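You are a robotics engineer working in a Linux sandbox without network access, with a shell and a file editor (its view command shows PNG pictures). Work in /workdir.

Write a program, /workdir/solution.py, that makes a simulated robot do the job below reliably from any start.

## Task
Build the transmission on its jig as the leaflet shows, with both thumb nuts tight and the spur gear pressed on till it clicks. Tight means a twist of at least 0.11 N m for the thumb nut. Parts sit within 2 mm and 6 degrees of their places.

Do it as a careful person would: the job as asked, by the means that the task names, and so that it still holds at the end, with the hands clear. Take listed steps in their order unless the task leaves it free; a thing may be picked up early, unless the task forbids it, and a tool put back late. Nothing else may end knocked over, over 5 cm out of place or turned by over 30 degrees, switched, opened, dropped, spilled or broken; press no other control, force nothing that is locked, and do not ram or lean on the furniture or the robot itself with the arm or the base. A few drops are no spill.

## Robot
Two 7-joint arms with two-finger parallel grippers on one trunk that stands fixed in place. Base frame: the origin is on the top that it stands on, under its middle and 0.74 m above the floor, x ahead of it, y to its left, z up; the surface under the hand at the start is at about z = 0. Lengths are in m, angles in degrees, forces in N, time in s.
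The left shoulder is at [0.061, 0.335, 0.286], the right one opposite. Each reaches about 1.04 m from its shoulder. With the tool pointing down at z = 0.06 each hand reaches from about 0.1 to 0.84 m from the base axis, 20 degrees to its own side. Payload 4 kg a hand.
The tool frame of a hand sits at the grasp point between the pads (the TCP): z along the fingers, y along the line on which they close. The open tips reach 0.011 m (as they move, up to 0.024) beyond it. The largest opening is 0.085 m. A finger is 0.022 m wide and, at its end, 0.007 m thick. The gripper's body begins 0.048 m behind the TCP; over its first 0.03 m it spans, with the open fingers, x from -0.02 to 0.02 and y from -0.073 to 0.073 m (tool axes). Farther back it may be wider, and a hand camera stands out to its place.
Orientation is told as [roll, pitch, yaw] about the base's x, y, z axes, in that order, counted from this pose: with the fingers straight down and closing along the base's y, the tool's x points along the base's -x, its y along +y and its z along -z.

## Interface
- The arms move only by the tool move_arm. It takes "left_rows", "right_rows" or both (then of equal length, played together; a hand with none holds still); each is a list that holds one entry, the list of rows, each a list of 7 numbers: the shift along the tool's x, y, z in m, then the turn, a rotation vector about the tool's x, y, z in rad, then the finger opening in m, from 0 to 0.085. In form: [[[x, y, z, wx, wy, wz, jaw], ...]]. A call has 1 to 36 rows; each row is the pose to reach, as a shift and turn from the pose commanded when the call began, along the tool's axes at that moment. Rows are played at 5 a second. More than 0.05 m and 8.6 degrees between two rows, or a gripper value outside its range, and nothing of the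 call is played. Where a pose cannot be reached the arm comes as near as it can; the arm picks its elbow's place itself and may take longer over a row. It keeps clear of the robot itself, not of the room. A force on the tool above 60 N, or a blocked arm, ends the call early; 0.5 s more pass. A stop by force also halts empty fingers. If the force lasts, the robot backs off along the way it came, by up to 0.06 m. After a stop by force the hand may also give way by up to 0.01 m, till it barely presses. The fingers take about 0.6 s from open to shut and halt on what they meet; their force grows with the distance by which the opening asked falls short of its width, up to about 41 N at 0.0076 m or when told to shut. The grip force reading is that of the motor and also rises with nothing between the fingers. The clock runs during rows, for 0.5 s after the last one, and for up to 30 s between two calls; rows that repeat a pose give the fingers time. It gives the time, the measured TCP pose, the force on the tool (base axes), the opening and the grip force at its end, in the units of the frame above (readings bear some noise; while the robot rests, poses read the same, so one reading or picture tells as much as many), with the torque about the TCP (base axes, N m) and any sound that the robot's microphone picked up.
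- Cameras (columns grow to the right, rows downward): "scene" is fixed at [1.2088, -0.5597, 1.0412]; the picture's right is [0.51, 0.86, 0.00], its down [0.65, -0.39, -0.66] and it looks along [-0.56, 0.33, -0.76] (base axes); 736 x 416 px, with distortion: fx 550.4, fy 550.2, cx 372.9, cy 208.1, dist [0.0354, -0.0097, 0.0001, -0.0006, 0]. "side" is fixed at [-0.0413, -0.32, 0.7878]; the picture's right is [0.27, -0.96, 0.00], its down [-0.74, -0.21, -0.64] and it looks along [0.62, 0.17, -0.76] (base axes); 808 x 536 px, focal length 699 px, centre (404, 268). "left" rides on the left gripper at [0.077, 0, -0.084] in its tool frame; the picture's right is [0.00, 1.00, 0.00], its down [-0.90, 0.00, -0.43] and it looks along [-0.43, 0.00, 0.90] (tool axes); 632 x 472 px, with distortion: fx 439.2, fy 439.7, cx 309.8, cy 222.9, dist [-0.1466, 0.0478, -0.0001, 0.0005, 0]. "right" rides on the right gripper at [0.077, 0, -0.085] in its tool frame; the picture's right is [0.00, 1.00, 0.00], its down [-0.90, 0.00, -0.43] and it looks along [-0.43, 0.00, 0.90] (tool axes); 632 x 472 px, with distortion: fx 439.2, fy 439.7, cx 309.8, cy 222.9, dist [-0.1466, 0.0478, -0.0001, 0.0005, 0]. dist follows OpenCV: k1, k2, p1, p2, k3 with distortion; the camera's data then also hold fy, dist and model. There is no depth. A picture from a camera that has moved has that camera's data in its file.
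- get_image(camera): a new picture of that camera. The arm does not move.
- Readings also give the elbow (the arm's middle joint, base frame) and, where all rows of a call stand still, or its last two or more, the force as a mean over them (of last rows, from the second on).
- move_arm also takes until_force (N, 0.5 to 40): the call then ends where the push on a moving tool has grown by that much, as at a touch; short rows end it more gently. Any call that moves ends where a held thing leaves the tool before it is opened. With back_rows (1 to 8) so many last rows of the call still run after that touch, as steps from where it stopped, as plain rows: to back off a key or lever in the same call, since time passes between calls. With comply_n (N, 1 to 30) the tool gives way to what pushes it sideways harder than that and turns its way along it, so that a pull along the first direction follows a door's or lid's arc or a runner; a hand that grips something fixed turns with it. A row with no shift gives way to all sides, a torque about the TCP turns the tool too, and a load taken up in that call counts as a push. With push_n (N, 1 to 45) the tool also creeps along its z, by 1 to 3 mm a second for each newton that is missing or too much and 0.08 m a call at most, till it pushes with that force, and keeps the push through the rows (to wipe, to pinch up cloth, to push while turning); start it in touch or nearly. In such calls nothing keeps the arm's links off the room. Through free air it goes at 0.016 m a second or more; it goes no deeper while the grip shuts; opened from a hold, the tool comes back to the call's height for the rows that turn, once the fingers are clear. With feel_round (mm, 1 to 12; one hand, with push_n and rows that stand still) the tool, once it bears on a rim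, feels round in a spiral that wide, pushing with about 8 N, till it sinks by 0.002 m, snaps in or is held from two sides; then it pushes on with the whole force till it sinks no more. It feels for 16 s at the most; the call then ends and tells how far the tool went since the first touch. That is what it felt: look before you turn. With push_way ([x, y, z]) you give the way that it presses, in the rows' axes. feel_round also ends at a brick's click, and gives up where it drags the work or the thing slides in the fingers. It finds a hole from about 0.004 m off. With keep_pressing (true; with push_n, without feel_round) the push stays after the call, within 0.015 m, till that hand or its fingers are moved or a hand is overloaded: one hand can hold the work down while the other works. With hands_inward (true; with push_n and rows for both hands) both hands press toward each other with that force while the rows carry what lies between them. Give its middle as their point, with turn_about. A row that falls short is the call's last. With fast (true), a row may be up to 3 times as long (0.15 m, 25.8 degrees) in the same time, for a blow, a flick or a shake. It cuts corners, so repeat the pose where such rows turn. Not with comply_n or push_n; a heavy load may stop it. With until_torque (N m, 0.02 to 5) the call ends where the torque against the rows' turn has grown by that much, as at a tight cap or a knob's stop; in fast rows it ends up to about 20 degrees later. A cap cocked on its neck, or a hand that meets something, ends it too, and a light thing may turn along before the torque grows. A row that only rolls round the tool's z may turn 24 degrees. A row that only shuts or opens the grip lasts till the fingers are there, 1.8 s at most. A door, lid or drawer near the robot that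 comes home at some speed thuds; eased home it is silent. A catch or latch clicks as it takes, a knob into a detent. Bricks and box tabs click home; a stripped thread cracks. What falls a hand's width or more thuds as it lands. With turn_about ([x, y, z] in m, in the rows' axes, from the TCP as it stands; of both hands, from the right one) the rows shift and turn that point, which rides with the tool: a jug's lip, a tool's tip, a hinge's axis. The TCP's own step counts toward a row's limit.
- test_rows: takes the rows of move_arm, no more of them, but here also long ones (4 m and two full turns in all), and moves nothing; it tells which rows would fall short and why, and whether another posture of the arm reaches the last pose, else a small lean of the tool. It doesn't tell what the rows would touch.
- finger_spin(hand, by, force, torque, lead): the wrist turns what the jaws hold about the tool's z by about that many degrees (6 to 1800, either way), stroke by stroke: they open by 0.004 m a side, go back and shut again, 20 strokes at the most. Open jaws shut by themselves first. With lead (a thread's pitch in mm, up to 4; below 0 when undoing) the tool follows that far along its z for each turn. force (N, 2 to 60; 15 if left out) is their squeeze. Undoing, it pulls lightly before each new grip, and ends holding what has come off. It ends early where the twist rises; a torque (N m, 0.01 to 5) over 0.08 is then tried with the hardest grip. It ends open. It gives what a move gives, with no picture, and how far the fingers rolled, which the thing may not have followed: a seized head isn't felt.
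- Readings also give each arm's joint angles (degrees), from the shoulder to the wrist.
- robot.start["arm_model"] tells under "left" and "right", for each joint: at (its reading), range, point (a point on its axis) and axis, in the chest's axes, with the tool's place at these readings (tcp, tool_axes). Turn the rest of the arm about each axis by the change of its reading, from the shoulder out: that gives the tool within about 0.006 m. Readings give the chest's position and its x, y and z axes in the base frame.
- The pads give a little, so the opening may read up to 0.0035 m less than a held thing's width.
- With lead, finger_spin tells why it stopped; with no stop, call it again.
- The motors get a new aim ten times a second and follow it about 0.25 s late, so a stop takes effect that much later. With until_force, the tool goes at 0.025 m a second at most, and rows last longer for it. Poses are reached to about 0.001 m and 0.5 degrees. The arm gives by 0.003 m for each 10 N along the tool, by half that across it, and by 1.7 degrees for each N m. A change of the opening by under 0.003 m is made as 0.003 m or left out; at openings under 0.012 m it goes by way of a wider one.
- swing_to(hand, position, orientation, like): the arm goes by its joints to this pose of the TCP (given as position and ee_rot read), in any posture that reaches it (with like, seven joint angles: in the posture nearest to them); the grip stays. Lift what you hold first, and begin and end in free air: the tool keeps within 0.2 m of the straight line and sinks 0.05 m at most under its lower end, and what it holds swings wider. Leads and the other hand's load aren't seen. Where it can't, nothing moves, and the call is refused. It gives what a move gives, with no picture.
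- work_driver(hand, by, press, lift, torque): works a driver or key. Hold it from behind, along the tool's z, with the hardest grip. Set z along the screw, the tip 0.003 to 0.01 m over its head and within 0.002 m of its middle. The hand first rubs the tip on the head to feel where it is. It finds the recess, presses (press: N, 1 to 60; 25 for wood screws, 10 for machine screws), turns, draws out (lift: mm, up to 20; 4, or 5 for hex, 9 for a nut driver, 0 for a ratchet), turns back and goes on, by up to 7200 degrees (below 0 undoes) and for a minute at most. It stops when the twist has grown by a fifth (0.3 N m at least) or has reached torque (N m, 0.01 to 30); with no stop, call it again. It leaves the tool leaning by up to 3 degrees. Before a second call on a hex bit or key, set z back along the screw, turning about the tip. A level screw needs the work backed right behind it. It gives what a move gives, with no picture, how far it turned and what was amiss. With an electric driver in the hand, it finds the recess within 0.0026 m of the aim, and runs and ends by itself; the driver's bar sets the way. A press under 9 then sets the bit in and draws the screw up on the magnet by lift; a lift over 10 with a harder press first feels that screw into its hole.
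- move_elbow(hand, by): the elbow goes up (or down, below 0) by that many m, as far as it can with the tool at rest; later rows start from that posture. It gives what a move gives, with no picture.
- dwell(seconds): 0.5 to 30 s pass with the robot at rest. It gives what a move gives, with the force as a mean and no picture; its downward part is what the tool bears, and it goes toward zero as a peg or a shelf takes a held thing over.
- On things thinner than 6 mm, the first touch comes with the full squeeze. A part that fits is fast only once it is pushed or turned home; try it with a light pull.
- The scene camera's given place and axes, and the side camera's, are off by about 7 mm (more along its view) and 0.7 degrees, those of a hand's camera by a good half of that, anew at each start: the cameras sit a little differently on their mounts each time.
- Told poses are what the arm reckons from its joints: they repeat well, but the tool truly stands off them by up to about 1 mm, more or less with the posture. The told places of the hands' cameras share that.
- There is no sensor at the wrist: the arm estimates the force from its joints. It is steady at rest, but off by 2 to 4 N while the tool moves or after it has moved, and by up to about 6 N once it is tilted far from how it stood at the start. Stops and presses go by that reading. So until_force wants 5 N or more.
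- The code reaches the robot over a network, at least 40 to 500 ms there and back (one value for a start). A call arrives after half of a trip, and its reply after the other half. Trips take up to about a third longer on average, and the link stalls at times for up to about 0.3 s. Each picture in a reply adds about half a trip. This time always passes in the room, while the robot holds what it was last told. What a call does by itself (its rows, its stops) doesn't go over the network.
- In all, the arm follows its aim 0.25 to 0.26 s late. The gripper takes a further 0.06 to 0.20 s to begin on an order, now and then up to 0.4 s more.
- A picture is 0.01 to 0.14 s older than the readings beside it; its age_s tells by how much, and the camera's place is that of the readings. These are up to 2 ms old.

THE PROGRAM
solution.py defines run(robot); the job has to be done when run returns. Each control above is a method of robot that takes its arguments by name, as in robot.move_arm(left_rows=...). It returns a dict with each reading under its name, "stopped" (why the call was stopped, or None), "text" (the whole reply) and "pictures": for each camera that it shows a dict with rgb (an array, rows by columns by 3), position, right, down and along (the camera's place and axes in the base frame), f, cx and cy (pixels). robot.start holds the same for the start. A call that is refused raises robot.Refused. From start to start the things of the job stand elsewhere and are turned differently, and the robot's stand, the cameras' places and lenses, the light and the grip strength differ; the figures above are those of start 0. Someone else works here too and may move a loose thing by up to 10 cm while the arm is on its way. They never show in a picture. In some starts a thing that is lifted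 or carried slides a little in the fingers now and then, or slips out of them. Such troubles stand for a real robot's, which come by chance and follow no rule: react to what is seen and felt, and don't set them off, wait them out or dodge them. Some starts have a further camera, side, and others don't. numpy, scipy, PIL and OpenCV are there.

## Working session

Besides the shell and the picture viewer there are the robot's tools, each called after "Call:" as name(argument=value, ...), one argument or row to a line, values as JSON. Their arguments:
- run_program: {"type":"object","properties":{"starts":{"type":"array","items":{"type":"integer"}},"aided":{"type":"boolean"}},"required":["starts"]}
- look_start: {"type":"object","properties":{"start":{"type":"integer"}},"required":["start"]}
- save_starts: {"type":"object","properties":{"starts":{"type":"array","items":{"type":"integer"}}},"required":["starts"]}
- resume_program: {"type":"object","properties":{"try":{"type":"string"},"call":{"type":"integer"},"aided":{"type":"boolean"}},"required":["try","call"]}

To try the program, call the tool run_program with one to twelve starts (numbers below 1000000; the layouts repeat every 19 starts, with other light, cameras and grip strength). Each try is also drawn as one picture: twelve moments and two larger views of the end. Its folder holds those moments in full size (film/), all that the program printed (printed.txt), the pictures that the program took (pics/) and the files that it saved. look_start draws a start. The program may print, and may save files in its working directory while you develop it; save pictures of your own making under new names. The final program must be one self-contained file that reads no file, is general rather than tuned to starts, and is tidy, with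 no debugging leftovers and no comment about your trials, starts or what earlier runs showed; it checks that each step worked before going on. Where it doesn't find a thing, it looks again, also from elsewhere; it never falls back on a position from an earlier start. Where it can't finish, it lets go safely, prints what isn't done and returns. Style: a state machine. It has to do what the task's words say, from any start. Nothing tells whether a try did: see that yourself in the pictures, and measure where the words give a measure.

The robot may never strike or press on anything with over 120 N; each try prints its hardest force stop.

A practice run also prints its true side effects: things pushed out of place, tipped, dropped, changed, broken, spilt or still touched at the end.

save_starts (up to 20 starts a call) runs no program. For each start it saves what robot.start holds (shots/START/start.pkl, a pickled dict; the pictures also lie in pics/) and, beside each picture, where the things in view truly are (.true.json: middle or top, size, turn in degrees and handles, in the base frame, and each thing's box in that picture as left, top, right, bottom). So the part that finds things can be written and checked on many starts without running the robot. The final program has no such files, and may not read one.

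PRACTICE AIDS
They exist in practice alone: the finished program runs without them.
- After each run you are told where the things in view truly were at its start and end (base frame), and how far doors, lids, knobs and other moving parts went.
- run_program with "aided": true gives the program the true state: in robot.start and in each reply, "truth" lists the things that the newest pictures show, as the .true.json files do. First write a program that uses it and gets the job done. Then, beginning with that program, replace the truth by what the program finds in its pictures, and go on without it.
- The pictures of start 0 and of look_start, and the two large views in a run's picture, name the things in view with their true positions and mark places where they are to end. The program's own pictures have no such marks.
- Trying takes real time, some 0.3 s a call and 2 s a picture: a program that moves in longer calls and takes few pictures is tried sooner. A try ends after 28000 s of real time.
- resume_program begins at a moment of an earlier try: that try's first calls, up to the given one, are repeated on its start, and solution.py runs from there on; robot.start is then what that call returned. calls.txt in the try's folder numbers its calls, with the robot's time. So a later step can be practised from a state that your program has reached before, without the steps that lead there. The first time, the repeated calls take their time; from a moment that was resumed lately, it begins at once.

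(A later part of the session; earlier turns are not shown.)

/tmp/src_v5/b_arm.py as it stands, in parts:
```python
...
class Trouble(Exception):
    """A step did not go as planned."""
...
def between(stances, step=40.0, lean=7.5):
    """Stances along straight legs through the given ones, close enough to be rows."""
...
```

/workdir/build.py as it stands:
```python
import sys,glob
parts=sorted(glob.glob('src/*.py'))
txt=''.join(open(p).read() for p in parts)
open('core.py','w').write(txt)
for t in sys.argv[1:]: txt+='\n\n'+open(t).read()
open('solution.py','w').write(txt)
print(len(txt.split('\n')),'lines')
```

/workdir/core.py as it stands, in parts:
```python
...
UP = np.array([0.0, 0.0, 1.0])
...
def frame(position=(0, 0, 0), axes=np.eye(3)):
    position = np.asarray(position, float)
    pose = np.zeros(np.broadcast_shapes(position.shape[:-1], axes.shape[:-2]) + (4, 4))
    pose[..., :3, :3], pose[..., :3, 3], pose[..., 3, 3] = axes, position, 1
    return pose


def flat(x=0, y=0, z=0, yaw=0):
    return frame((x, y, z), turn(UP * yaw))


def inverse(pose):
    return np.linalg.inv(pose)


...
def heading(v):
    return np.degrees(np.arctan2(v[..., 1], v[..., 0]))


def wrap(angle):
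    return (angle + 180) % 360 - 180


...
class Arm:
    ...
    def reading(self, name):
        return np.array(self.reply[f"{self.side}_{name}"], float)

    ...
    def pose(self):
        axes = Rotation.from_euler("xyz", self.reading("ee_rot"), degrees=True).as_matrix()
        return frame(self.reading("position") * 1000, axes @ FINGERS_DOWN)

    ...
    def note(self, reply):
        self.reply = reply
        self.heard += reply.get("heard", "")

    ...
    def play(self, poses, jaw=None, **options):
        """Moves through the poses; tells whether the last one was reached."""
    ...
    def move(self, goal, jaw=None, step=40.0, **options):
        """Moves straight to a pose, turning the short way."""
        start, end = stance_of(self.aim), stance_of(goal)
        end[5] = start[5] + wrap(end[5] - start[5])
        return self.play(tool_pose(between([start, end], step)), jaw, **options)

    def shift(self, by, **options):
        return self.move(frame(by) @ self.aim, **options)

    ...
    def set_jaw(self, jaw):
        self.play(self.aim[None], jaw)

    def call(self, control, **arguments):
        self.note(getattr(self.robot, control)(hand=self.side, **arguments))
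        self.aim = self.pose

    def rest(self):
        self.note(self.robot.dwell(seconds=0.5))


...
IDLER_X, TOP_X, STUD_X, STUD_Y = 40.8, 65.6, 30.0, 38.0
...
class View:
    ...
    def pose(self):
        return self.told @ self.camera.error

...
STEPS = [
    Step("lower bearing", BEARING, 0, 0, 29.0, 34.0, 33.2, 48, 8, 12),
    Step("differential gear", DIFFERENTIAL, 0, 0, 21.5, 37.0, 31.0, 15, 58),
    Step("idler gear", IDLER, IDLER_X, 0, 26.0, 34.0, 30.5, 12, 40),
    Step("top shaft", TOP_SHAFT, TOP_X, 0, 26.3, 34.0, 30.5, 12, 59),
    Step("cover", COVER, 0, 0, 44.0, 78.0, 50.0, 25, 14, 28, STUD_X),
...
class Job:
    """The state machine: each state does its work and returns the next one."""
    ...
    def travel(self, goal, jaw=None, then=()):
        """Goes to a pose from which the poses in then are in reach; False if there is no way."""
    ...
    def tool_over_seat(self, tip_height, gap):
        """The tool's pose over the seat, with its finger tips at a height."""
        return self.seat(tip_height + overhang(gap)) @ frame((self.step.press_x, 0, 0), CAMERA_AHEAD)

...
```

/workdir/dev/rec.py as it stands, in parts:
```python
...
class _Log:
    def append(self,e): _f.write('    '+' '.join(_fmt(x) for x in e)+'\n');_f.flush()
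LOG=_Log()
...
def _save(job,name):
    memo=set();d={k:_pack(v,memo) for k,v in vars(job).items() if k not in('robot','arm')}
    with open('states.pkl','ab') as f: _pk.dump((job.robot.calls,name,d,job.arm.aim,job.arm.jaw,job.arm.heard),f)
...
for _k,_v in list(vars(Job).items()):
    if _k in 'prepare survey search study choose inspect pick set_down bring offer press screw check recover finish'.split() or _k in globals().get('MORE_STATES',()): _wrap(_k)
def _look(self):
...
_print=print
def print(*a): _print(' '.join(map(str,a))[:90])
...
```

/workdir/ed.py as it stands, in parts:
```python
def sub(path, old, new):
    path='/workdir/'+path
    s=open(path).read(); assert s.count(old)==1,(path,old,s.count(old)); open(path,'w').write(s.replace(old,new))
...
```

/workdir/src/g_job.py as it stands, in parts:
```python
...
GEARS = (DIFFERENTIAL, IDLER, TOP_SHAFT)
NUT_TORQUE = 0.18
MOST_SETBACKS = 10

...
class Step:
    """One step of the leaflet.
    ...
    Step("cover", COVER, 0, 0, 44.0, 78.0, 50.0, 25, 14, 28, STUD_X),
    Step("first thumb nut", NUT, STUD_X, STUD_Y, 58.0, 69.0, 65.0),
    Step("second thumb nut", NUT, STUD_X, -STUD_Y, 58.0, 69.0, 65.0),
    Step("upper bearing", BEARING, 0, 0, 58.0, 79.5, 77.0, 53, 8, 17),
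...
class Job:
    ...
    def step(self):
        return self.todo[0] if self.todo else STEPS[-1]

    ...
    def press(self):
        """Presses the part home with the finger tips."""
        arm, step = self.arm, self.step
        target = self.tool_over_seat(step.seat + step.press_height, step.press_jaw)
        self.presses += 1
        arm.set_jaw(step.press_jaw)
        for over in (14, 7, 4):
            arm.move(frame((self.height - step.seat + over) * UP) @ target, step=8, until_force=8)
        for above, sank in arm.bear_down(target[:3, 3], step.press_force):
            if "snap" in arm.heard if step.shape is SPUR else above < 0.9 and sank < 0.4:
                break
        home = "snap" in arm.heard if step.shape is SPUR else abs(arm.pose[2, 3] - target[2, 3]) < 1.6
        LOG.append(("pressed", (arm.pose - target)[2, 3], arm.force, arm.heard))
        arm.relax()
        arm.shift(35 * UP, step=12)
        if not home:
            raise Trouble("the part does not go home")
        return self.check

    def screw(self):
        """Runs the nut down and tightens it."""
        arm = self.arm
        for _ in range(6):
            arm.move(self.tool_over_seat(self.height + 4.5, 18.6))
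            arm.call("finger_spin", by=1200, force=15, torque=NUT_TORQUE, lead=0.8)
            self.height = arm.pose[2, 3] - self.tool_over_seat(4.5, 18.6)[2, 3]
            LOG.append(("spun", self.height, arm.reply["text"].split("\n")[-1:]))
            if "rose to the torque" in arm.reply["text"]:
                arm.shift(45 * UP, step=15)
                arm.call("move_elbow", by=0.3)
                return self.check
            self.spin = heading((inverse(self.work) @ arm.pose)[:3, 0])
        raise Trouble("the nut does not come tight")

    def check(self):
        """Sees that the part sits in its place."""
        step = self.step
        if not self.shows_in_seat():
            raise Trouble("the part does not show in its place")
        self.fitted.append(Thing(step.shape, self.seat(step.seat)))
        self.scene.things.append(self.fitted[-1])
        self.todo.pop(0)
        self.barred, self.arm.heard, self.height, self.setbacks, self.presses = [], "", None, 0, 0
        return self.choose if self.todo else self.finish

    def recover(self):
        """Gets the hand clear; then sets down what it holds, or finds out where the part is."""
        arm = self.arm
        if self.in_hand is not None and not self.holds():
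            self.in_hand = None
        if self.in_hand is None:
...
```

View /workdir/runs/025_start103/film.png

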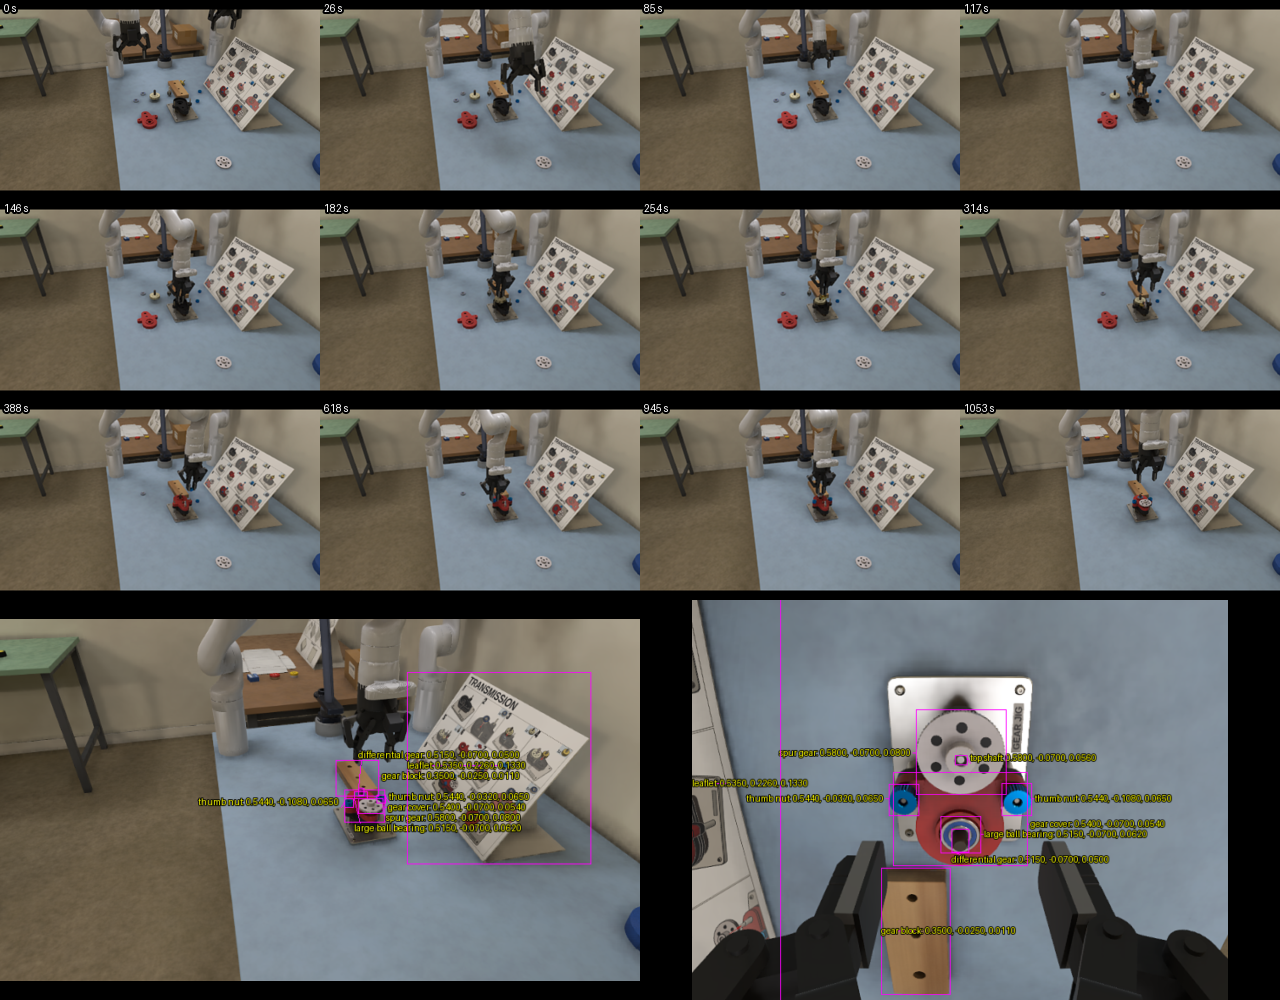

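```bash
cd /workdir && cat > dev/nut_test.py <<'E'
RESUME=('025_start100',365)
def _choose(self):
    arm=self.arm
    for st in (STEPS[5],STEPS[6]):
        self.todo=[st];self.spin=0
        self.travel(self.tool_over_seat(58+45,18.6),30)
        arm.move(self.tool_over_seat(58+5.5,18.6),step=8)
        arm.set_jaw(0);arm.rest();t0=arm.reading('torque')[2];y0=heading(arm.pose[:3,0]);base=arm.aim;out=[]
        for k in range(1,10):
            p=base@flat(yaw=1.5*k);arm.play(np.array([p,p,p]));arm.aim=p
            out.append('%.1f:%.3f'%(wrap(heading(arm.pose[:3,0])-y0),arm.reading('torque')[2]-t0))
        _print(st.name,' '.join(out))
        arm.set_jaw(30);arm.shift(50*UP)
    return None
Job.choose=_choose
E
python3 build.py dev/rec.py dev/nut_test.py
```

```text
1847 lines
```

Call:
resume_program(
  try="025_start100",
  call=365,
)

```text
start 100: the program ran to its end; ended at 803 s after 32 calls; force stops 0; side effects: none; picture: runs/026_start100/film.png
truly, at the start (base frame, m): differential gear middle [0.173, -0.061, 0.029], turned 76.0 degrees; idler gear middle [0.243, 0.047, 0.02], turned -56.0 degrees; top shaft middle [0.712, 0.03, 0.03], turned -175.0 degrees; large ball bearing middle [0.613, 0.029, 0.004], turned 96.0 degrees; large ball bearing middle [0.589, -0.17, 0.004], turned 29.0 degrees; gear cover middle [0.792, -0.06, 0.01], turned -176.0 degrees; thumb nut middle [0.68, -0.16, 0.007], turned -160.0 degrees; thumb nut middle [0.679, -0.041, 0.007], turned 12.0 degrees; spur gear middle [0.862, 0.044, 0.008], turned 66.0 degrees; leaflet middle [0.533, 0.217, 0.133], turned -5.0 degrees; gear block middle [0.35, -0.025, 0.011], turned 0.0 degrees
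truly, at the end (base frame, m): differential gear middle [0.515, -0.07, 0.05], turned 78.0 degrees; idler gear middle [0.555, -0.07, 0.046], turned -56.0 degrees; top shaft middle [0.58, -0.07, 0.056], turned -171.0 degrees; large ball bearing middle [0.613, 0.029, 0.004], turned 96.0 degrees; large ball bearing middle [0.514, -0.07, 0.033], turned 134.0 degrees; gear cover middle [0.54, -0.07, 0.054], turned 0.0 degrees; thumb nut middle [0.544, -0.032, 0.065], turned -177.0 degrees; thumb nut middle [0.544, -0.108, 0.065], turned -21.0 degrees; spur gear middle [0.862, 0.044, 0.008], turned 66.0 degrees; gear block middle [0.35, -0.025, 0.011], turned 0.0 degrees; leaflet middle [0.533, 0.217, 0.133], turned -5.0 degrees
first thumb nut -1.0:0.160 -2.9:0.240 -4.3:0.380 -5.7:0.360 -7.2:0.390 -8.6:0.330 -10.1:0.290 -11.6:0.180 -13.0:0.330
second thumb nut -1.2:-0.040 -2.9:0.160 -4.2:0.020 -5.7:0.290 -7.2:0.200 -8.6:0.260 -10.1:0.160 -11.8:-0.010 -13.3:-0.010
Not done: second thumb nut
```

```bash
cd /workdir && cat > dev/nut_test.py <<'E'
RESUME=('025_start100',365)
def _choose(self):
    arm=self.arm
    for st in (STEPS[5],STEPS[6]):
        self.todo=[st];self.spin=0
        self.travel(self.tool_over_seat(58+45,18.6),30)
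        arm.move(self.tool_over_seat(58+5.5,18.6),step=8)
        arm.call('finger_spin',by=90,force=15,torque=0.12,lead=0.8)
        _print(st.name,[l for l in arm.reply['text'].split('\n') if not l.startswith(('left','right','chest','time'))])
        arm.shift(50*UP)
    return None
Job.choose=_choose
E
python3 build.py dev/rec.py dev/nut_test.py
```

```text
1844 lines
```

Call:
resume_program(
  try="025_start100",
  call=365,
)

```text
start 100: the program ran to its end; ended at 796 s after 10 calls; force stops 0; side effects: none; picture: runs/027_start100/film.png
truly, at the start (base frame, m): differential gear middle [0.173, -0.061, 0.029], turned 76.0 degrees; idler gear middle [0.243, 0.047, 0.02], turned -56.0 degrees; top shaft middle [0.712, 0.03, 0.03], turned -175.0 degrees; large ball bearing middle [0.613, 0.029, 0.004], turned 96.0 degrees; large ball bearing middle [0.589, -0.17, 0.004], turned 29.0 degrees; gear cover middle [0.792, -0.06, 0.01], turned -176.0 degrees; thumb nut middle [0.68, -0.16, 0.007], turned -160.0 degrees; thumb nut middle [0.679, -0.041, 0.007], turned 12.0 degrees; spur gear middle [0.862, 0.044, 0.008], turned 66.0 degrees; leaflet middle [0.533, 0.217, 0.133], turned -5.0 degrees; gear block middle [0.35, -0.025, 0.011], turned 0.0 degrees
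truly, at the end (base frame, m): differential gear middle [0.515, -0.07, 0.05], turned 78.0 degrees; idler gear middle [0.555, -0.07, 0.046], turned -56.0 degrees; top shaft middle [0.58, -0.07, 0.056], turned -171.0 degrees; large ball bearing middle [0.613, 0.029, 0.004], turned 96.0 degrees; gear cover middle [0.54, -0.07, 0.054], turned 0.0 degrees; thumb nut middle [0.544, -0.032, 0.065], turned -167.0 degrees; thumb nut middle [0.544, -0.108, 0.065], turned -15.0 degrees; spur gear middle [0.862, 0.044, 0.008], turned 66.0 degrees; gear block middle [0.35, -0.025, 0.011], turned 0.0 degrees; leaflet middle [0.533, 0.217, 0.133], turned -5.0 degrees
first thumb nut ['fingers rolled: 1.0', 'strokes: 2', 'stopped: the twist at the wrist rose to the torque asked for']
second thumb nut ['fingers rolled: 1.0', 'strokes: 2', 'stopped: the twist at the wrist rose to the torque asked for']
Not done: second thumb nut
```

```bash
cd /workdir && cat > dev/nut_test.py <<'E'
RESUME=('025_start100',365)
def _choose(self):
    arm=self.arm
    def yaw(st):
        r=self.robot.get_image(camera='right');t=[t for t in r['truth'] if t['name']=='thumb nut' and abs(t['centre'][1]*1000+70-st.y)<10]
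        return t[0]['yaw'] if t else None
    for st in (STEPS[6],STEPS[5]):
        self.todo=[st];self.spin=0
        self.travel(self.tool_over_seat(58+45,18.6),30)
        arm.move(self.tool_over_seat(58+5.5,18.6),step=8)
        out=[('start',yaw(st))]
        for seq in ((0.03,0.05,0.08,0.11,0.14,0.18,0.18,0.22),(0.18,0.18),(0.18,0.18)):
            arm.move(self.tool_over_seat(58+5.5,18.6),30);arm.set_jaw(0);base=arm.aim
            arm.play(np.array([base@flat(yaw=-k*6) for k in range(1,11+len(out)%3)]));arm.set_jaw(30);out.append(('undone',yaw(st)))
            for tq in seq:
                arm.move(self.tool_over_seat(58+5.5,18.6))
                arm.call('finger_spin',by=200,force=15,torque=tq,lead=0.8);out.append((tq,yaw(st)))
        _print(st.name,out)
        arm.shift(50*UP)
    return None
Job.choose=_choose
E
python3 build.py dev/rec.py dev/nut_test.py
```

```text
1853 lines
```

Call:
resume_program(
  try="025_start100",
  call=365,
  aided=true,
)

```text
start 100: the program ran to its end; ended at 1137 s after 112 calls; force stops 0; side effects: none; picture: runs/028_start100/film.png
truly, at the start (base frame, m): differential gear middle [0.173, -0.061, 0.029], turned 76.0 degrees; idler gear middle [0.243, 0.047, 0.02], turned -56.0 degrees; top shaft middle [0.712, 0.03, 0.03], turned -175.0 degrees; large ball bearing middle [0.613, 0.029, 0.004], turned 96.0 degrees; large ball bearing middle [0.589, -0.17, 0.004], turned 29.0 degrees; gear cover middle [0.792, -0.06, 0.01], turned -176.0 degrees; thumb nut middle [0.68, -0.16, 0.007], turned -160.0 degrees; thumb nut middle [0.679, -0.041, 0.007], turned 12.0 degrees; spur gear middle [0.862, 0.044, 0.008], turned 66.0 degrees; leaflet middle [0.533, 0.217, 0.133], turned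 -5.0 degrees; gear block middle [0.35, -0.025, 0.011], turned 0.0 degrees
truly, at the end (base frame, m): differential gear middle [0.515, -0.07, 0.05], turned 78.0 degrees; idler gear middle [0.555, -0.07, 0.046], turned -56.0 degrees; top shaft middle [0.58, -0.07, 0.056], turned -171.0 degrees; large ball bearing middle [0.613, 0.029, 0.004], turned 96.0 degrees; gear cover middle [0.54, -0.07, 0.054], turned 0.0 degrees; thumb nut middle [0.544, -0.032, 0.065], turned 169.0 degrees; thumb nut middle [0.544, -0.108, 0.065], turned -22.0 degrees; spur gear middle [0.862, 0.044, 0.008], turned 66.0 degrees; gear block middle [0.35, -0.025, 0.011], turned 0.0 degrees; leaflet middle [0.533, 0.217, 0.133], turned -5.0 degrees
second thumb nut [('start', -11.0), ('undone', 51.0), (0.03, 18.0), (0.05, 9.0), (0.08, 11.0), (0.11, 9.0), (0.14, 0.0), (0.18, -18.0), (0.18, -18.0), (0.22, -17.0), ('undone', 49.0), (0.18, -5.0), (0.18, -13.0), ('undone', 51.0), (0.18, -3.0), (0.18, -22.0)]
first thumb nut [('start', -167.0), ('undone', -101.0), (0.03, -151.0), (0.05, -153.0), (0.08, -174.0), (0.11, -180.0), (0.14, -172.0), (0.18, -170.0), (0.18, -168.0), (0.22, 169.0), ('undone', -130.0), (0.18, 171.0), (0.18, 166.0), ('undone', -131.0), (0.18, 174.0), (0.18, 169.0)]
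Not done: first thumb nut
```

```bash
cd /workdir && cat > dev/nut_test.py <<'E'
RESUME=('025_start100',365)
def _choose(self):
    arm=self.arm
    def yaw(st):
        r=self.robot.get_image(camera='right');t=[t for t in r['truth'] if t['name']=='thumb nut' and abs(t['centre'][1]*1000+70-st.y)<10]
        return t[0]['yaw'] if t else None
    def tq(n=8,s=0.5):
        v=[]
        for _ in range(n): arm.note(self.robot.dwell(seconds=s));v.append(arm.reading('torque')[2])
        return np.array(v)
    for st in (STEPS[6],STEPS[5]):
        self.todo=[st];self.spin=0
        self.travel(self.tool_over_seat(58+45,18.6),30)
        arm.move(self.tool_over_seat(58+5.5,18.6),step=8)
        _print('free',tq(8),tq(4,3))
        arm.set_jaw(0);base=arm.aim
        arm.play(np.array([base@flat(yaw=-k*6) for k in range(1,11)]));base=arm.aim
        out=[]
        for k in range(1,31):
            p=base@flat(yaw=4*k);arm.play(np.array([p,p]));arm.aim=p;v=tq()
            out.append('%d/%s:%.2f~%.2f'%(4*k,yaw(st),v.mean(),v.std()))
            if arm.heard: out.append(arm.heard);break
        _print(st.name,' '.join(out))
        arm.set_jaw(30);_print('after',yaw(st),tq().mean());arm.shift(50*UP)
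    return None
Job.choose=_choose
E
python3 build.py dev/rec.py dev/nut_test.py
```

```text
1858 lines
```

Call:
resume_program(
  try="025_start100",
  call=365,
  aided=true,
)

```text
start 100: the program ran to its end; ended at 1445 s after 656 calls; force stops 0; side effects: none; picture: runs/029_start100/film.png
truly, at the start (base frame, m): differential gear middle [0.173, -0.061, 0.029], turned 76.0 degrees; idler gear middle [0.243, 0.047, 0.02], turned -56.0 degrees; top shaft middle [0.712, 0.03, 0.03], turned -175.0 degrees; large ball bearing middle [0.613, 0.029, 0.004], turned 96.0 degrees; large ball bearing middle [0.589, -0.17, 0.004], turned 29.0 degrees; gear cover middle [0.792, -0.06, 0.01], turned -176.0 degrees; thumb nut middle [0.68, -0.16, 0.007], turned -160.0 degrees; thumb nut middle [0.679, -0.041, 0.007], turned 12.0 degrees; spur gear middle [0.862, 0.044, 0.008], turned 66.0 degrees; leaflet middle [0.533, 0.217, 0.133], turned -5.0 degrees; gear block middle [0.35, -0.025, 0.011], turned 0.0 degrees
truly, at the end (base frame, m): differential gear middle [0.515, -0.07, 0.05], turned 78.0 degrees; idler gear middle [0.555, -0.07, 0.046], turned -56.0 degrees; top shaft middle [0.58, -0.07, 0.056], turned -171.0 degrees; large ball bearing middle [0.613, 0.029, 0.004], turned 96.0 degrees; gear cover middle [0.54, -0.07, 0.054], turned 0.0 degrees; thumb nut middle [0.544, -0.032, 0.065], turned 166.0 degrees; thumb nut middle [0.544, -0.108, 0.065], turned -24.0 degrees; spur gear middle [0.862, 0.044, 0.008], turned 66.0 degrees; gear block middle [0.35, -0.025, 0.011], turned 0.0 degrees; leaflet middle [0.533, 0.217, 0.133], turned -5.0 degrees
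free [0.09 0.09 0.08 0.09 0.08 0.08 0.08 0.09] [0.09 0.08 0.08 0.08]
second thumb nut 4/41.0:0.04~0.00 8/37.0:-0.14~0.01 12/33.0:0.04~0.00 16/29.0:0.17~0.01 20/25.0:-0.01~0.02 24/21.0:-0.07~0.03 28/17.0:0.28~0.04 32/13.0:-0.07~0.03 36/10.0:0.03~0.05 40/6.0:0.04~0.07 44/2.0:-0.01~0.06 48/-2.0:-0.04~0.09 52/-6.0:0.05~0.09 56/-9.0:0.19~0.09 60/-13.0:0.02~0.06 64/-16.0:0.12~0.07 68/-19.0:-0.05~0.07 72/-22.0:0.02~0.07 76/-23.0:0.06~0.09 80/-24.0:0.19~0.06 84/-24.0:0.25~0.09 88/-24.0:0.04~0.09 92/-23.0:-0.06~0.08 96/-23.0:-0.05~0.07 100/-23.0:0.12~0.05 104/-24.0:-0.03~0.02 108/-24.0:0.15~0.06 112/-25.0:0.15~0.06 116/-25.0:0.11~0.05 120/-24.0:0.06~0.04
after -24.0 0.08625
free [-0.2  -0.2  -0.2  -0.2  -0.19 -0.2  -0.2  -0.2 ] [-0.19 -0.19 -0.19 -0.19]
first thumb nut 4/-110.0:0.16~0.01 8/-114.0:0.23~0.01 12/-118.0:0.02~0.01 16/-122.0:0.01~0.01 20/-126.0:0.14~0.00 24/-130.0:0.06~0.00 28/-134.0:-0.03~0.00 32/-138.0:-0.05~0.01 36/-142.0:0.11~0.00 40/-146.0:0.08~0.01 44/-150.0:0.06~0.03 48/-153.0:0.04~0.01 52/-157.0:0.07~0.05 56/-161.0:0.00~0.05 60/-165.0:0.01~0.08 64/-168.0:0.04~0.05 68/-172.0:-0.02~0.08 72/-176.0:0.11~0.05 76/-180.0:0.13~0.04 80/177.0:0.06~0.05 84/174.0:0.15~0.04 88/171.0:0.30~0.06 92/168.0:0.16~0.03 96/166.0:0.15~0.04 100/166.0:0.07~0.04 104/165.0:0.10~0.03 108/165.0:-0.03~0.04 112/166.0:0.06~0.04 116/166.0:0.09~0.03 120/166.0:0.19~0.05
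after 166.0 -0.026250000000000002
Not done: first thumb nut
```

```bash
cd /workdir && cat > dev/nut_test.py <<'E'
RESUME=('025_start100',365)
def _choose(self):
    arm=self.arm
    def yaw(st):
        r=self.robot.get_image(camera='right');t=[t for t in r['truth'] if t['name']=='thumb nut' and abs(t['centre'][1]*1000+70-st.y)<10]
        return t[0]['yaw'] if t else None
    def tq():
        v=[arm.reading('torque')[2]]
        for s in (0.5,0.5,1,2,4,8): arm.note(self.robot.dwell(seconds=s));v.append(arm.reading('torque')[2])
        return np.array(v)
    for st in (STEPS[6],STEPS[5]):
        self.todo=[st];self.spin=0
        self.travel(self.tool_over_seat(58+45,18.6),30)
        arm.move(self.tool_over_seat(58+5.5,18.6),step=8)
        arm.set_jaw(0);base=arm.aim
        arm.play(np.array([base@flat(yaw=-k*6) for k in range(1,11)]));base=arm.aim
        _print(st.name,arm.reading('gripper_force'))
        for k in range(0,12):
            p=np.array([base@flat(yaw=10*k+j*2.5) for j in range(1,5)]);arm.play(p);arm.aim=p[-1];v=tq()
            _print(10*k+10,yaw(st),'%.2f'%v[-1],(100*(v[:-1]-v[-1])).round().astype(int),arm.heard)
        arm.set_jaw(30);_print('after',yaw(st),arm.reading('torque')[2]);arm.shift(50*UP)
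    return None
Job.choose=_choose
E
python3 build.py dev/rec.py dev/nut_test.py
```

```text
1855 lines
```

Call:
resume_program(
  try="025_start100",
  call=365,
  aided=true,
)

```text
start 100: the program ran to its end; ended at 1293 s after 208 calls; force stops 0; side effects: none; picture: runs/030_start100/film.png
truly, at the start (base frame, m): differential gear middle [0.173, -0.061, 0.029], turned 76.0 degrees; idler gear middle [0.243, 0.047, 0.02], turned -56.0 degrees; top shaft middle [0.712, 0.03, 0.03], turned -175.0 degrees; large ball bearing middle [0.613, 0.029, 0.004], turned 96.0 degrees; large ball bearing middle [0.589, -0.17, 0.004], turned 29.0 degrees; gear cover middle [0.792, -0.06, 0.01], turned -176.0 degrees; thumb nut middle [0.68, -0.16, 0.007], turned -160.0 degrees; thumb nut middle [0.679, -0.041, 0.007], turned 12.0 degrees; spur gear middle [0.862, 0.044, 0.008], turned 66.0 degrees; leaflet middle [0.533, 0.217, 0.133], turned -5.0 degrees; gear block middle [0.35, -0.025, 0.011], turned 0.0 degrees
truly, at the end (base frame, m): differential gear middle [0.515, -0.07, 0.05], turned 78.0 degrees; idler gear middle [0.555, -0.07, 0.046], turned -56.0 degrees; top shaft middle [0.58, -0.07, 0.056], turned -171.0 degrees; large ball bearing middle [0.613, 0.029, 0.004], turned 96.0 degrees; gear cover middle [0.54, -0.07, 0.054], turned 0.0 degrees; thumb nut middle [0.544, -0.032, 0.065], turned 168.0 degrees; thumb nut middle [0.544, -0.108, 0.065], turned -23.0 degrees; spur gear middle [0.862, 0.044, 0.008], turned 66.0 degrees; gear block middle [0.35, -0.025, 0.011], turned 0.0 degrees; leaflet middle [0.533, 0.217, 0.133], turned -5.0 degrees
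second thumb nut 44.9
10 36.0 -0.12 [-1 -1 -1 -1  0 -1] 
20 26.0 -0.01 [-1 -3 -3 -3 -1 -1] 
30 16.0 -0.05 [15  6 13  3 11  5] 
40 6.0 -0.10 [26 24 17 23  0 26] 
50 -4.0 -0.02 [ 14  -8  -5  10   3 -14] 
60 -13.0 -0.04 [17 10 17 -3  7  0] 
70 -21.0 -0.06 [ 17  -3  -3  -2 -16 -17] 
80 -23.0 0.02 [ 14   1   7 -14 -16  -6] 
90 -22.0 -0.11 [ 11  12  13   0 -10   9] 
100 -23.0 -0.06 [16  1  1  0 -2 -1] 
110 -24.0 0.11 [22  7  0  0  1 -3] 
120 -23.0 0.01 [32 18 14 10  9  8] 
after -23.0 0.19
first thumb nut 44.7
10 -116.0 0.04 [1 2 1 1 1 0] 
20 -126.0 0.05 [2 2 1 2 1 0] 
30 -136.0 0.05 [ 1 -1 -1  0  0  0] 
40 -146.0 -0.05 [-5 -3 -3 -2 -3 -3] 
50 -155.0 0.10 [-2 -8  1 -1  0 -8] 
60 -165.0 -0.10 [12 11  6  6  6  7] 
70 -174.0 0.15 [  5 -13  -7  -7 -12 -15] 
80 177.0 0.11 [16 -8  0  0  1 -8] 
90 169.0 -0.03 [10  6  5 -3 -5  0] 
100 168.0 0.16 [18 -1  3  0 -1  3] 
110 169.0 -0.02 [15  5  0  1  5 -3] 
120 168.0 0.02 [18  5 -7 -1 -5 -1] 
after 168.0 0.06
Not done: first thumb nut
```

```bash
cd /workdir && grep -l -i crack runs/*/trace.txt | head -3; cat > t_a.py <<'E'
import re,glob,collections,numpy as np
R=collections.defaultdict(list)
for r in sorted(glob.glob('runs/02[2-5]_*')):
    for l in open(r+'/trace.txt'):
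        if l.startswith('['): st=l.split(': ')[1].split()[0];step=l.split('] ')[1].split(':')[0]
        m=re.match(r'    check \[(.*)\] \S+ \S+ (\S+)',l)
        if m and st=='check' and float(m[2])>.4: R[step].append(float(m[1].split()[2]))
for k,v in R.items(): print(k,len(v),np.round([min(v),np.mean(v),max(v)],2))
E
python3 t_a.py
```

```text
lower bearing 16 [-1.68 -0.04  0.91]
differential gear 13 [-1.25  0.73  3.43]
idler gear 12 [-0.38  1.08  3.69]
top shaft 11 [0.15 3.26 6.64]
cover 10 [-0.74 -0.29  0.41]
first thumb nut 10 [-1.63  0.06  1.68]
second thumb nut 9 [-1.38 -0.4   1.38]
upper bearing 9 [-0.12  0.67  1.58]
spur gear 9 [-1.31 -0.13  0.72]
```

```bash
cd /workdir && cat > t_e.py <<'E'
from ed import *
p='src/g_job.py'
sub(p,'NUT_TORQUE = 0.18\n','NUT_TORQUE = 0.15\nNUT_WIDTH = 18.6\nLAST_TURN = 55.0\n')
sub(p,'STUD_Y, 58.0, 69.0, 65.0),\n    Step("second','STUD_Y, 58.0, 69.0, 65.0, 8, 13, 8),\n    Step("second')
sub(p,'-STUD_Y, 58.0, 69.0, 65.0),','-STUD_Y, 58.0, 69.0, 65.0, 8, 13, 8),')
between(p,'    def screw(self):','    def check(self):','''    def screw(self):
        """Runs the nut down till the wrist feels the twist."""
        arm = self.arm
        for _ in range(6):
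            arm.move(self.tool_over_seat(self.height + 4.5, NUT_WIDTH))
            arm.call("finger_spin", by=1200, force=15, torque=NUT_TORQUE, lead=0.8)
            self.height = arm.pose[2, 3] - self.tool_over_seat(4.5, NUT_WIDTH)[2, 3]
            LOG.append(("spun", self.height, arm.reply["text"].split("\\n")[-1:]))
            if "rose to the torque" in arm.reply["text"]:
                arm.shift(45 * UP, step=15)
                arm.call("move_elbow", by=0.3)
                return self.tighten
            self.spin = heading((inverse(self.work) @ arm.pose)[:3, 0])
        raise Trouble("the nut does not come tight")

    def tighten(self):
        """The wrist gauges a twist only roughly, so the nut is turned on, with the hardest grip, till the pads slip."""
        arm, self.spin = self.arm, 0
        tool = self.tool_over_seat(self.step.seat + 5, NUT_WIDTH)
        if not self.travel(frame(45 * UP) @ tool, NUT_WIDTH + 12, [tool]):
            raise Trouble("no way to the nut")
        arm.move(tool, step=5, until_force=8)
        arm.set_jaw(0)
        if abs(arm.gap - NUT_WIDTH) > 2 or not arm.move(arm.aim @ flat(yaw=LAST_TURN)):
            raise Trouble("the fingers could not turn the nut")
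        arm.set_jaw(NUT_WIDTH + 12)
        arm.shift(35 * UP, step=12)
        return self.press

''')
sub(p,'''        """Presses the part home with the finger tips."""''','''        """Presses the part home with the finger tips, and feels that it is at its height."""''')
sub('dev/rec.py',"press screw check","press screw tighten check")
E
python3 t_e.py && python3 build.py && grep -n "def between" -A9 src/b_arm.py | head -12
```

```text
1759 lines
41:def between(stances, step=40.0, lean=7.5):
42-    """Stances along straight legs through the given ones, close enough to be rows."""
43-    path = []
44-    for a, b in zip(stances[:-1], stances[1:]):
45-        d = b - a
46-        count = max(np.linalg.norm(d[:3]) / step, np.linalg.norm(d[3:]) / lean)
47-        path += list(np.linspace(a, b, int(np.ceil(count - 1e-6)) + 1)[1:])
48-    return np.array(path or stances[-1:])
49-
50-
```

```bash
cd /workdir && grep "thumb nut: screw" runs/025_start100/trace.txt | cut -c1-50; c=$(grep "first thumb nut: screw" runs/025_start100/trace.txt | sed 's/^\[//; s/ .*//'); echo "RESUME=('025_start100',$c)" > dev/res.py; python3 build.py dev/rec.py dev/res.py
```

```text
[316 t367 c38 m296] first thumb nut: screw q[ 25. 
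[353 t579 c39 m298] second thumb nut: screw q[ 24.
1849 lines
```

Call:
resume_program(
  try="025_start100",
  call=316,
)

```text
start 100: the program ran to its end; ended at 367 s after 1 calls; force stops 0; side effects: none; picture: runs/031_start100/film.png
truly, at the start (base frame, m): differential gear middle [0.173, -0.061, 0.029], turned 76.0 degrees; idler gear middle [0.243, 0.047, 0.02], turned -56.0 degrees; top shaft middle [0.712, 0.03, 0.03], turned -175.0 degrees; large ball bearing middle [0.613, 0.029, 0.004], turned 96.0 degrees; large ball bearing middle [0.589, -0.17, 0.004], turned 29.0 degrees; gear cover middle [0.792, -0.06, 0.01], turned -176.0 degrees; thumb nut middle [0.68, -0.16, 0.007], turned -160.0 degrees; thumb nut middle [0.679, -0.041, 0.007], turned 12.0 degrees; spur gear middle [0.862, 0.044, 0.008], turned 66.0 degrees; leaflet middle [0.533, 0.217, 0.133], turned -5.0 degrees; gear block middle [0.35, -0.025, 0.011], turned 0.0 degrees
truly, at the end (base frame, m): differential gear middle [0.515, -0.07, 0.05], turned 78.0 degrees; idler gear middle [0.555, -0.07, 0.046], turned -56.0 degrees; top shaft middle [0.58, -0.07, 0.056], turned -171.0 degrees; large ball bearing middle [0.613, 0.029, 0.004], turned 96.0 degrees; large ball bearing middle [0.514, -0.07, 0.033], turned 134.0 degrees; gear cover middle [0.54, -0.07, 0.054], turned 0.0 degrees; thumb nut middle [0.544, -0.032, 0.069], turned -161.0 degrees; thumb nut middle [0.679, -0.041, 0.007], turned 12.0 degrees; spur gear middle [0.862, 0.044, 0.008], turned 66.0 degrees; gear block middle [0.35, -0.025, 0.011], turned 0.0 degrees; leaflet middle [0.533, 0.217, 0.133], turned -5.0 degrees
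CRASH PicklingError("Can't pickle <class '<run_path>.Job'>: import of module '<run_path>'
```

```bash
cd /workdir && sed -i "s/if k not in('robot','arm')/if k not in('robot','arm','prepare')/" dev/rec.py && python3 build.py dev/rec.py dev/res.py
```

```text
1849 lines
```

Call:
resume_program(
  try="025_start100",
  call=316,
)

```text
start 100: the program ran to its end; ended at 940 s after 206 calls; force stops 0; side effects: none; picture: runs/032_start100/film.png
truly, at the start (base frame, m): differential gear middle [0.173, -0.061, 0.029], turned 76.0 degrees; idler gear middle [0.243, 0.047, 0.02], turned -56.0 degrees; top shaft middle [0.712, 0.03, 0.03], turned -175.0 degrees; large ball bearing middle [0.613, 0.029, 0.004], turned 96.0 degrees; large ball bearing middle [0.589, -0.17, 0.004], turned 29.0 degrees; gear cover middle [0.792, -0.06, 0.01], turned -176.0 degrees; thumb nut middle [0.68, -0.16, 0.007], turned -160.0 degrees; thumb nut middle [0.679, -0.041, 0.007], turned 12.0 degrees; spur gear middle [0.862, 0.044, 0.008], turned 66.0 degrees; leaflet middle [0.533, 0.217, 0.133], turned -5.0 degrees; gear block middle [0.35, -0.025, 0.011], turned 0.0 degrees
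truly, at the end (base frame, m): differential gear middle [0.514, -0.07, 0.05], turned 78.0 degrees; top shaft middle [0.58, -0.07, 0.056], turned -170.0 degrees; large ball bearing middle [0.514, -0.07, 0.062], turned 97.0 degrees; gear cover middle [0.54, -0.07, 0.054], turned 0.0 degrees; thumb nut middle [0.544, -0.032, 0.065], turned 176.0 degrees; thumb nut middle [0.544, -0.108, 0.065], turned -23.0 degrees; spur gear middle [0.58, -0.07, 0.08], turned 50.0 degrees; gear block middle [0.35, -0.025, 0.011], turned 0.0 degrees; leaflet middle [0.533, 0.217, 0.133], turned -5.0 degrees
The transmission is built.
```

```bash
cd /workdir && cat > dev/nut_test.py <<'E'
RESUME=('025_start100',365)
def _choose(self):
    arm=self.arm
    def yaw(st):
        r=self.robot.get_image(camera='right');t=[t for t in r['truth'] if t['name']=='thumb nut' and abs(t['centre'][1]*1000+70-st.y)<10]
        return t[0]['yaw'] if t else None
    st=STEPS[5];self.todo=[st];self.spin=0
    self.travel(self.tool_over_seat(58+45,18.6),30)
    for h,dx,dy,step,tot in ((5,0,0,7,55),(5,0,0,2.5,55),(5,0,0,7,90),(3,0,0,7,55),(1,0,0,7,55),(8,0,0,7,55),(5,1,0,7,55),(5,-1,0,7,55),(5,0,1,7,55),(5,0,-1,7,55),(5,0,0,7,55)):
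        arm.move(self.tool_over_seat(58+5.5,18.6),30,step=8);y=yaw(st);back=wrap(-152-y)
        arm.set_jaw(0);arm.move(arm.aim@flat(yaw=-back));arm.set_jaw(30);y0=yaw(st)
        tool=self.tool_over_seat(58+h,18.6)@flat(dx,dy);arm.move(tool,step=3);arm.move(tool);arm.set_jaw(0);base=arm.aim
        arm.play(np.array([base@flat(yaw=a) for a in np.linspace(0,tot,int(np.ceil(tot/step))+1)[1:]]));f=arm.force;arm.set_jaw(30)
        _print(h,dx,dy,step,tot,y0,wrap(-146-yaw(st)),f)
    arm.shift(50*UP)
Job.choose=_choose
E
python3 build.py dev/rec.py dev/nut_test.py
```

```text
1864 lines
```

Call:
resume_program(
  try="025_start100",
  call=365,
  aided=true,
)

```text
start 100: the program ran to its end; ended at 921 s after 136 calls; force stops 0; side effects: none; picture: runs/033_start100/film.png
truly, at the start (base frame, m): differential gear middle [0.173, -0.061, 0.029], turned 76.0 degrees; idler gear middle [0.243, 0.047, 0.02], turned -56.0 degrees; top shaft middle [0.712, 0.03, 0.03], turned -175.0 degrees; large ball bearing middle [0.613, 0.029, 0.004], turned 96.0 degrees; large ball bearing middle [0.589, -0.17, 0.004], turned 29.0 degrees; gear cover middle [0.792, -0.06, 0.01], turned -176.0 degrees; thumb nut middle [0.68, -0.16, 0.007], turned -160.0 degrees; thumb nut middle [0.679, -0.041, 0.007], turned 12.0 degrees; spur gear middle [0.862, 0.044, 0.008], turned 66.0 degrees; leaflet middle [0.533, 0.217, 0.133], turned -5.0 degrees; gear block middle [0.35, -0.025, 0.011], turned 0.0 degrees
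truly, at the end (base frame, m): differential gear middle [0.515, -0.07, 0.05], turned 78.0 degrees; idler gear middle [0.555, -0.07, 0.046], turned -56.0 degrees; top shaft middle [0.58, -0.07, 0.056], turned -171.0 degrees; large ball bearing middle [0.613, 0.029, 0.004], turned 96.0 degrees; gear cover middle [0.54, -0.07, 0.054], turned 0.0 degrees; thumb nut middle [0.544, -0.032, 0.065], turned 172.0 degrees; thumb nut middle [0.544, -0.108, 0.065], turned -11.0 degrees; spur gear middle [0.862, 0.044, 0.008], turned 66.0 degrees; gear block middle [0.35, -0.025, 0.011], turned 0.0 degrees; leaflet middle [0.533, 0.217, 0.133], turned -5.0 degrees
5 0 0 7 55 -151.0 41.0 [ 0.6 -0.5  1.8]
5 0 0 2.5 55 -160.0 46.0 [2.2 2.7 0.7]
5 0 0 7 90 -157.0 50.0 [2.5 0.1 0.8]
3 0 0 7 55 -153.0 41.0 [1.6 0.  2.6]
1 0 0 7 55 -160.0 41.0 [ 2.  -0.7  2.3]
8 0 0 7 55 -160.0 47.0 [ 0.7 -0.7  1.2]
5 1 0 7 55 -156.0 41.0 [0.1 0.2 0.7]
5 -1 0 7 55 -160.0 48.0 [2.4 1.9 1.5]
5 0 1 7 55 -155.0 41.0 [1.1 3.4 1. ]
5 0 -1 7 55 -160.0 46.0 [-1.1  0.   3.7]
5 0 0 7 55 -157.0 42.0 [ 1.6 -0.8  1.8]
Not done: first thumb nut
```

```bash
cd /workdir && sed -i 's/^LAST_TURN = 55.0/LAST_TURN = 80.0/' src/g_job.py && python3 build.py dev/rec.py
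```

```text
1846 lines
```

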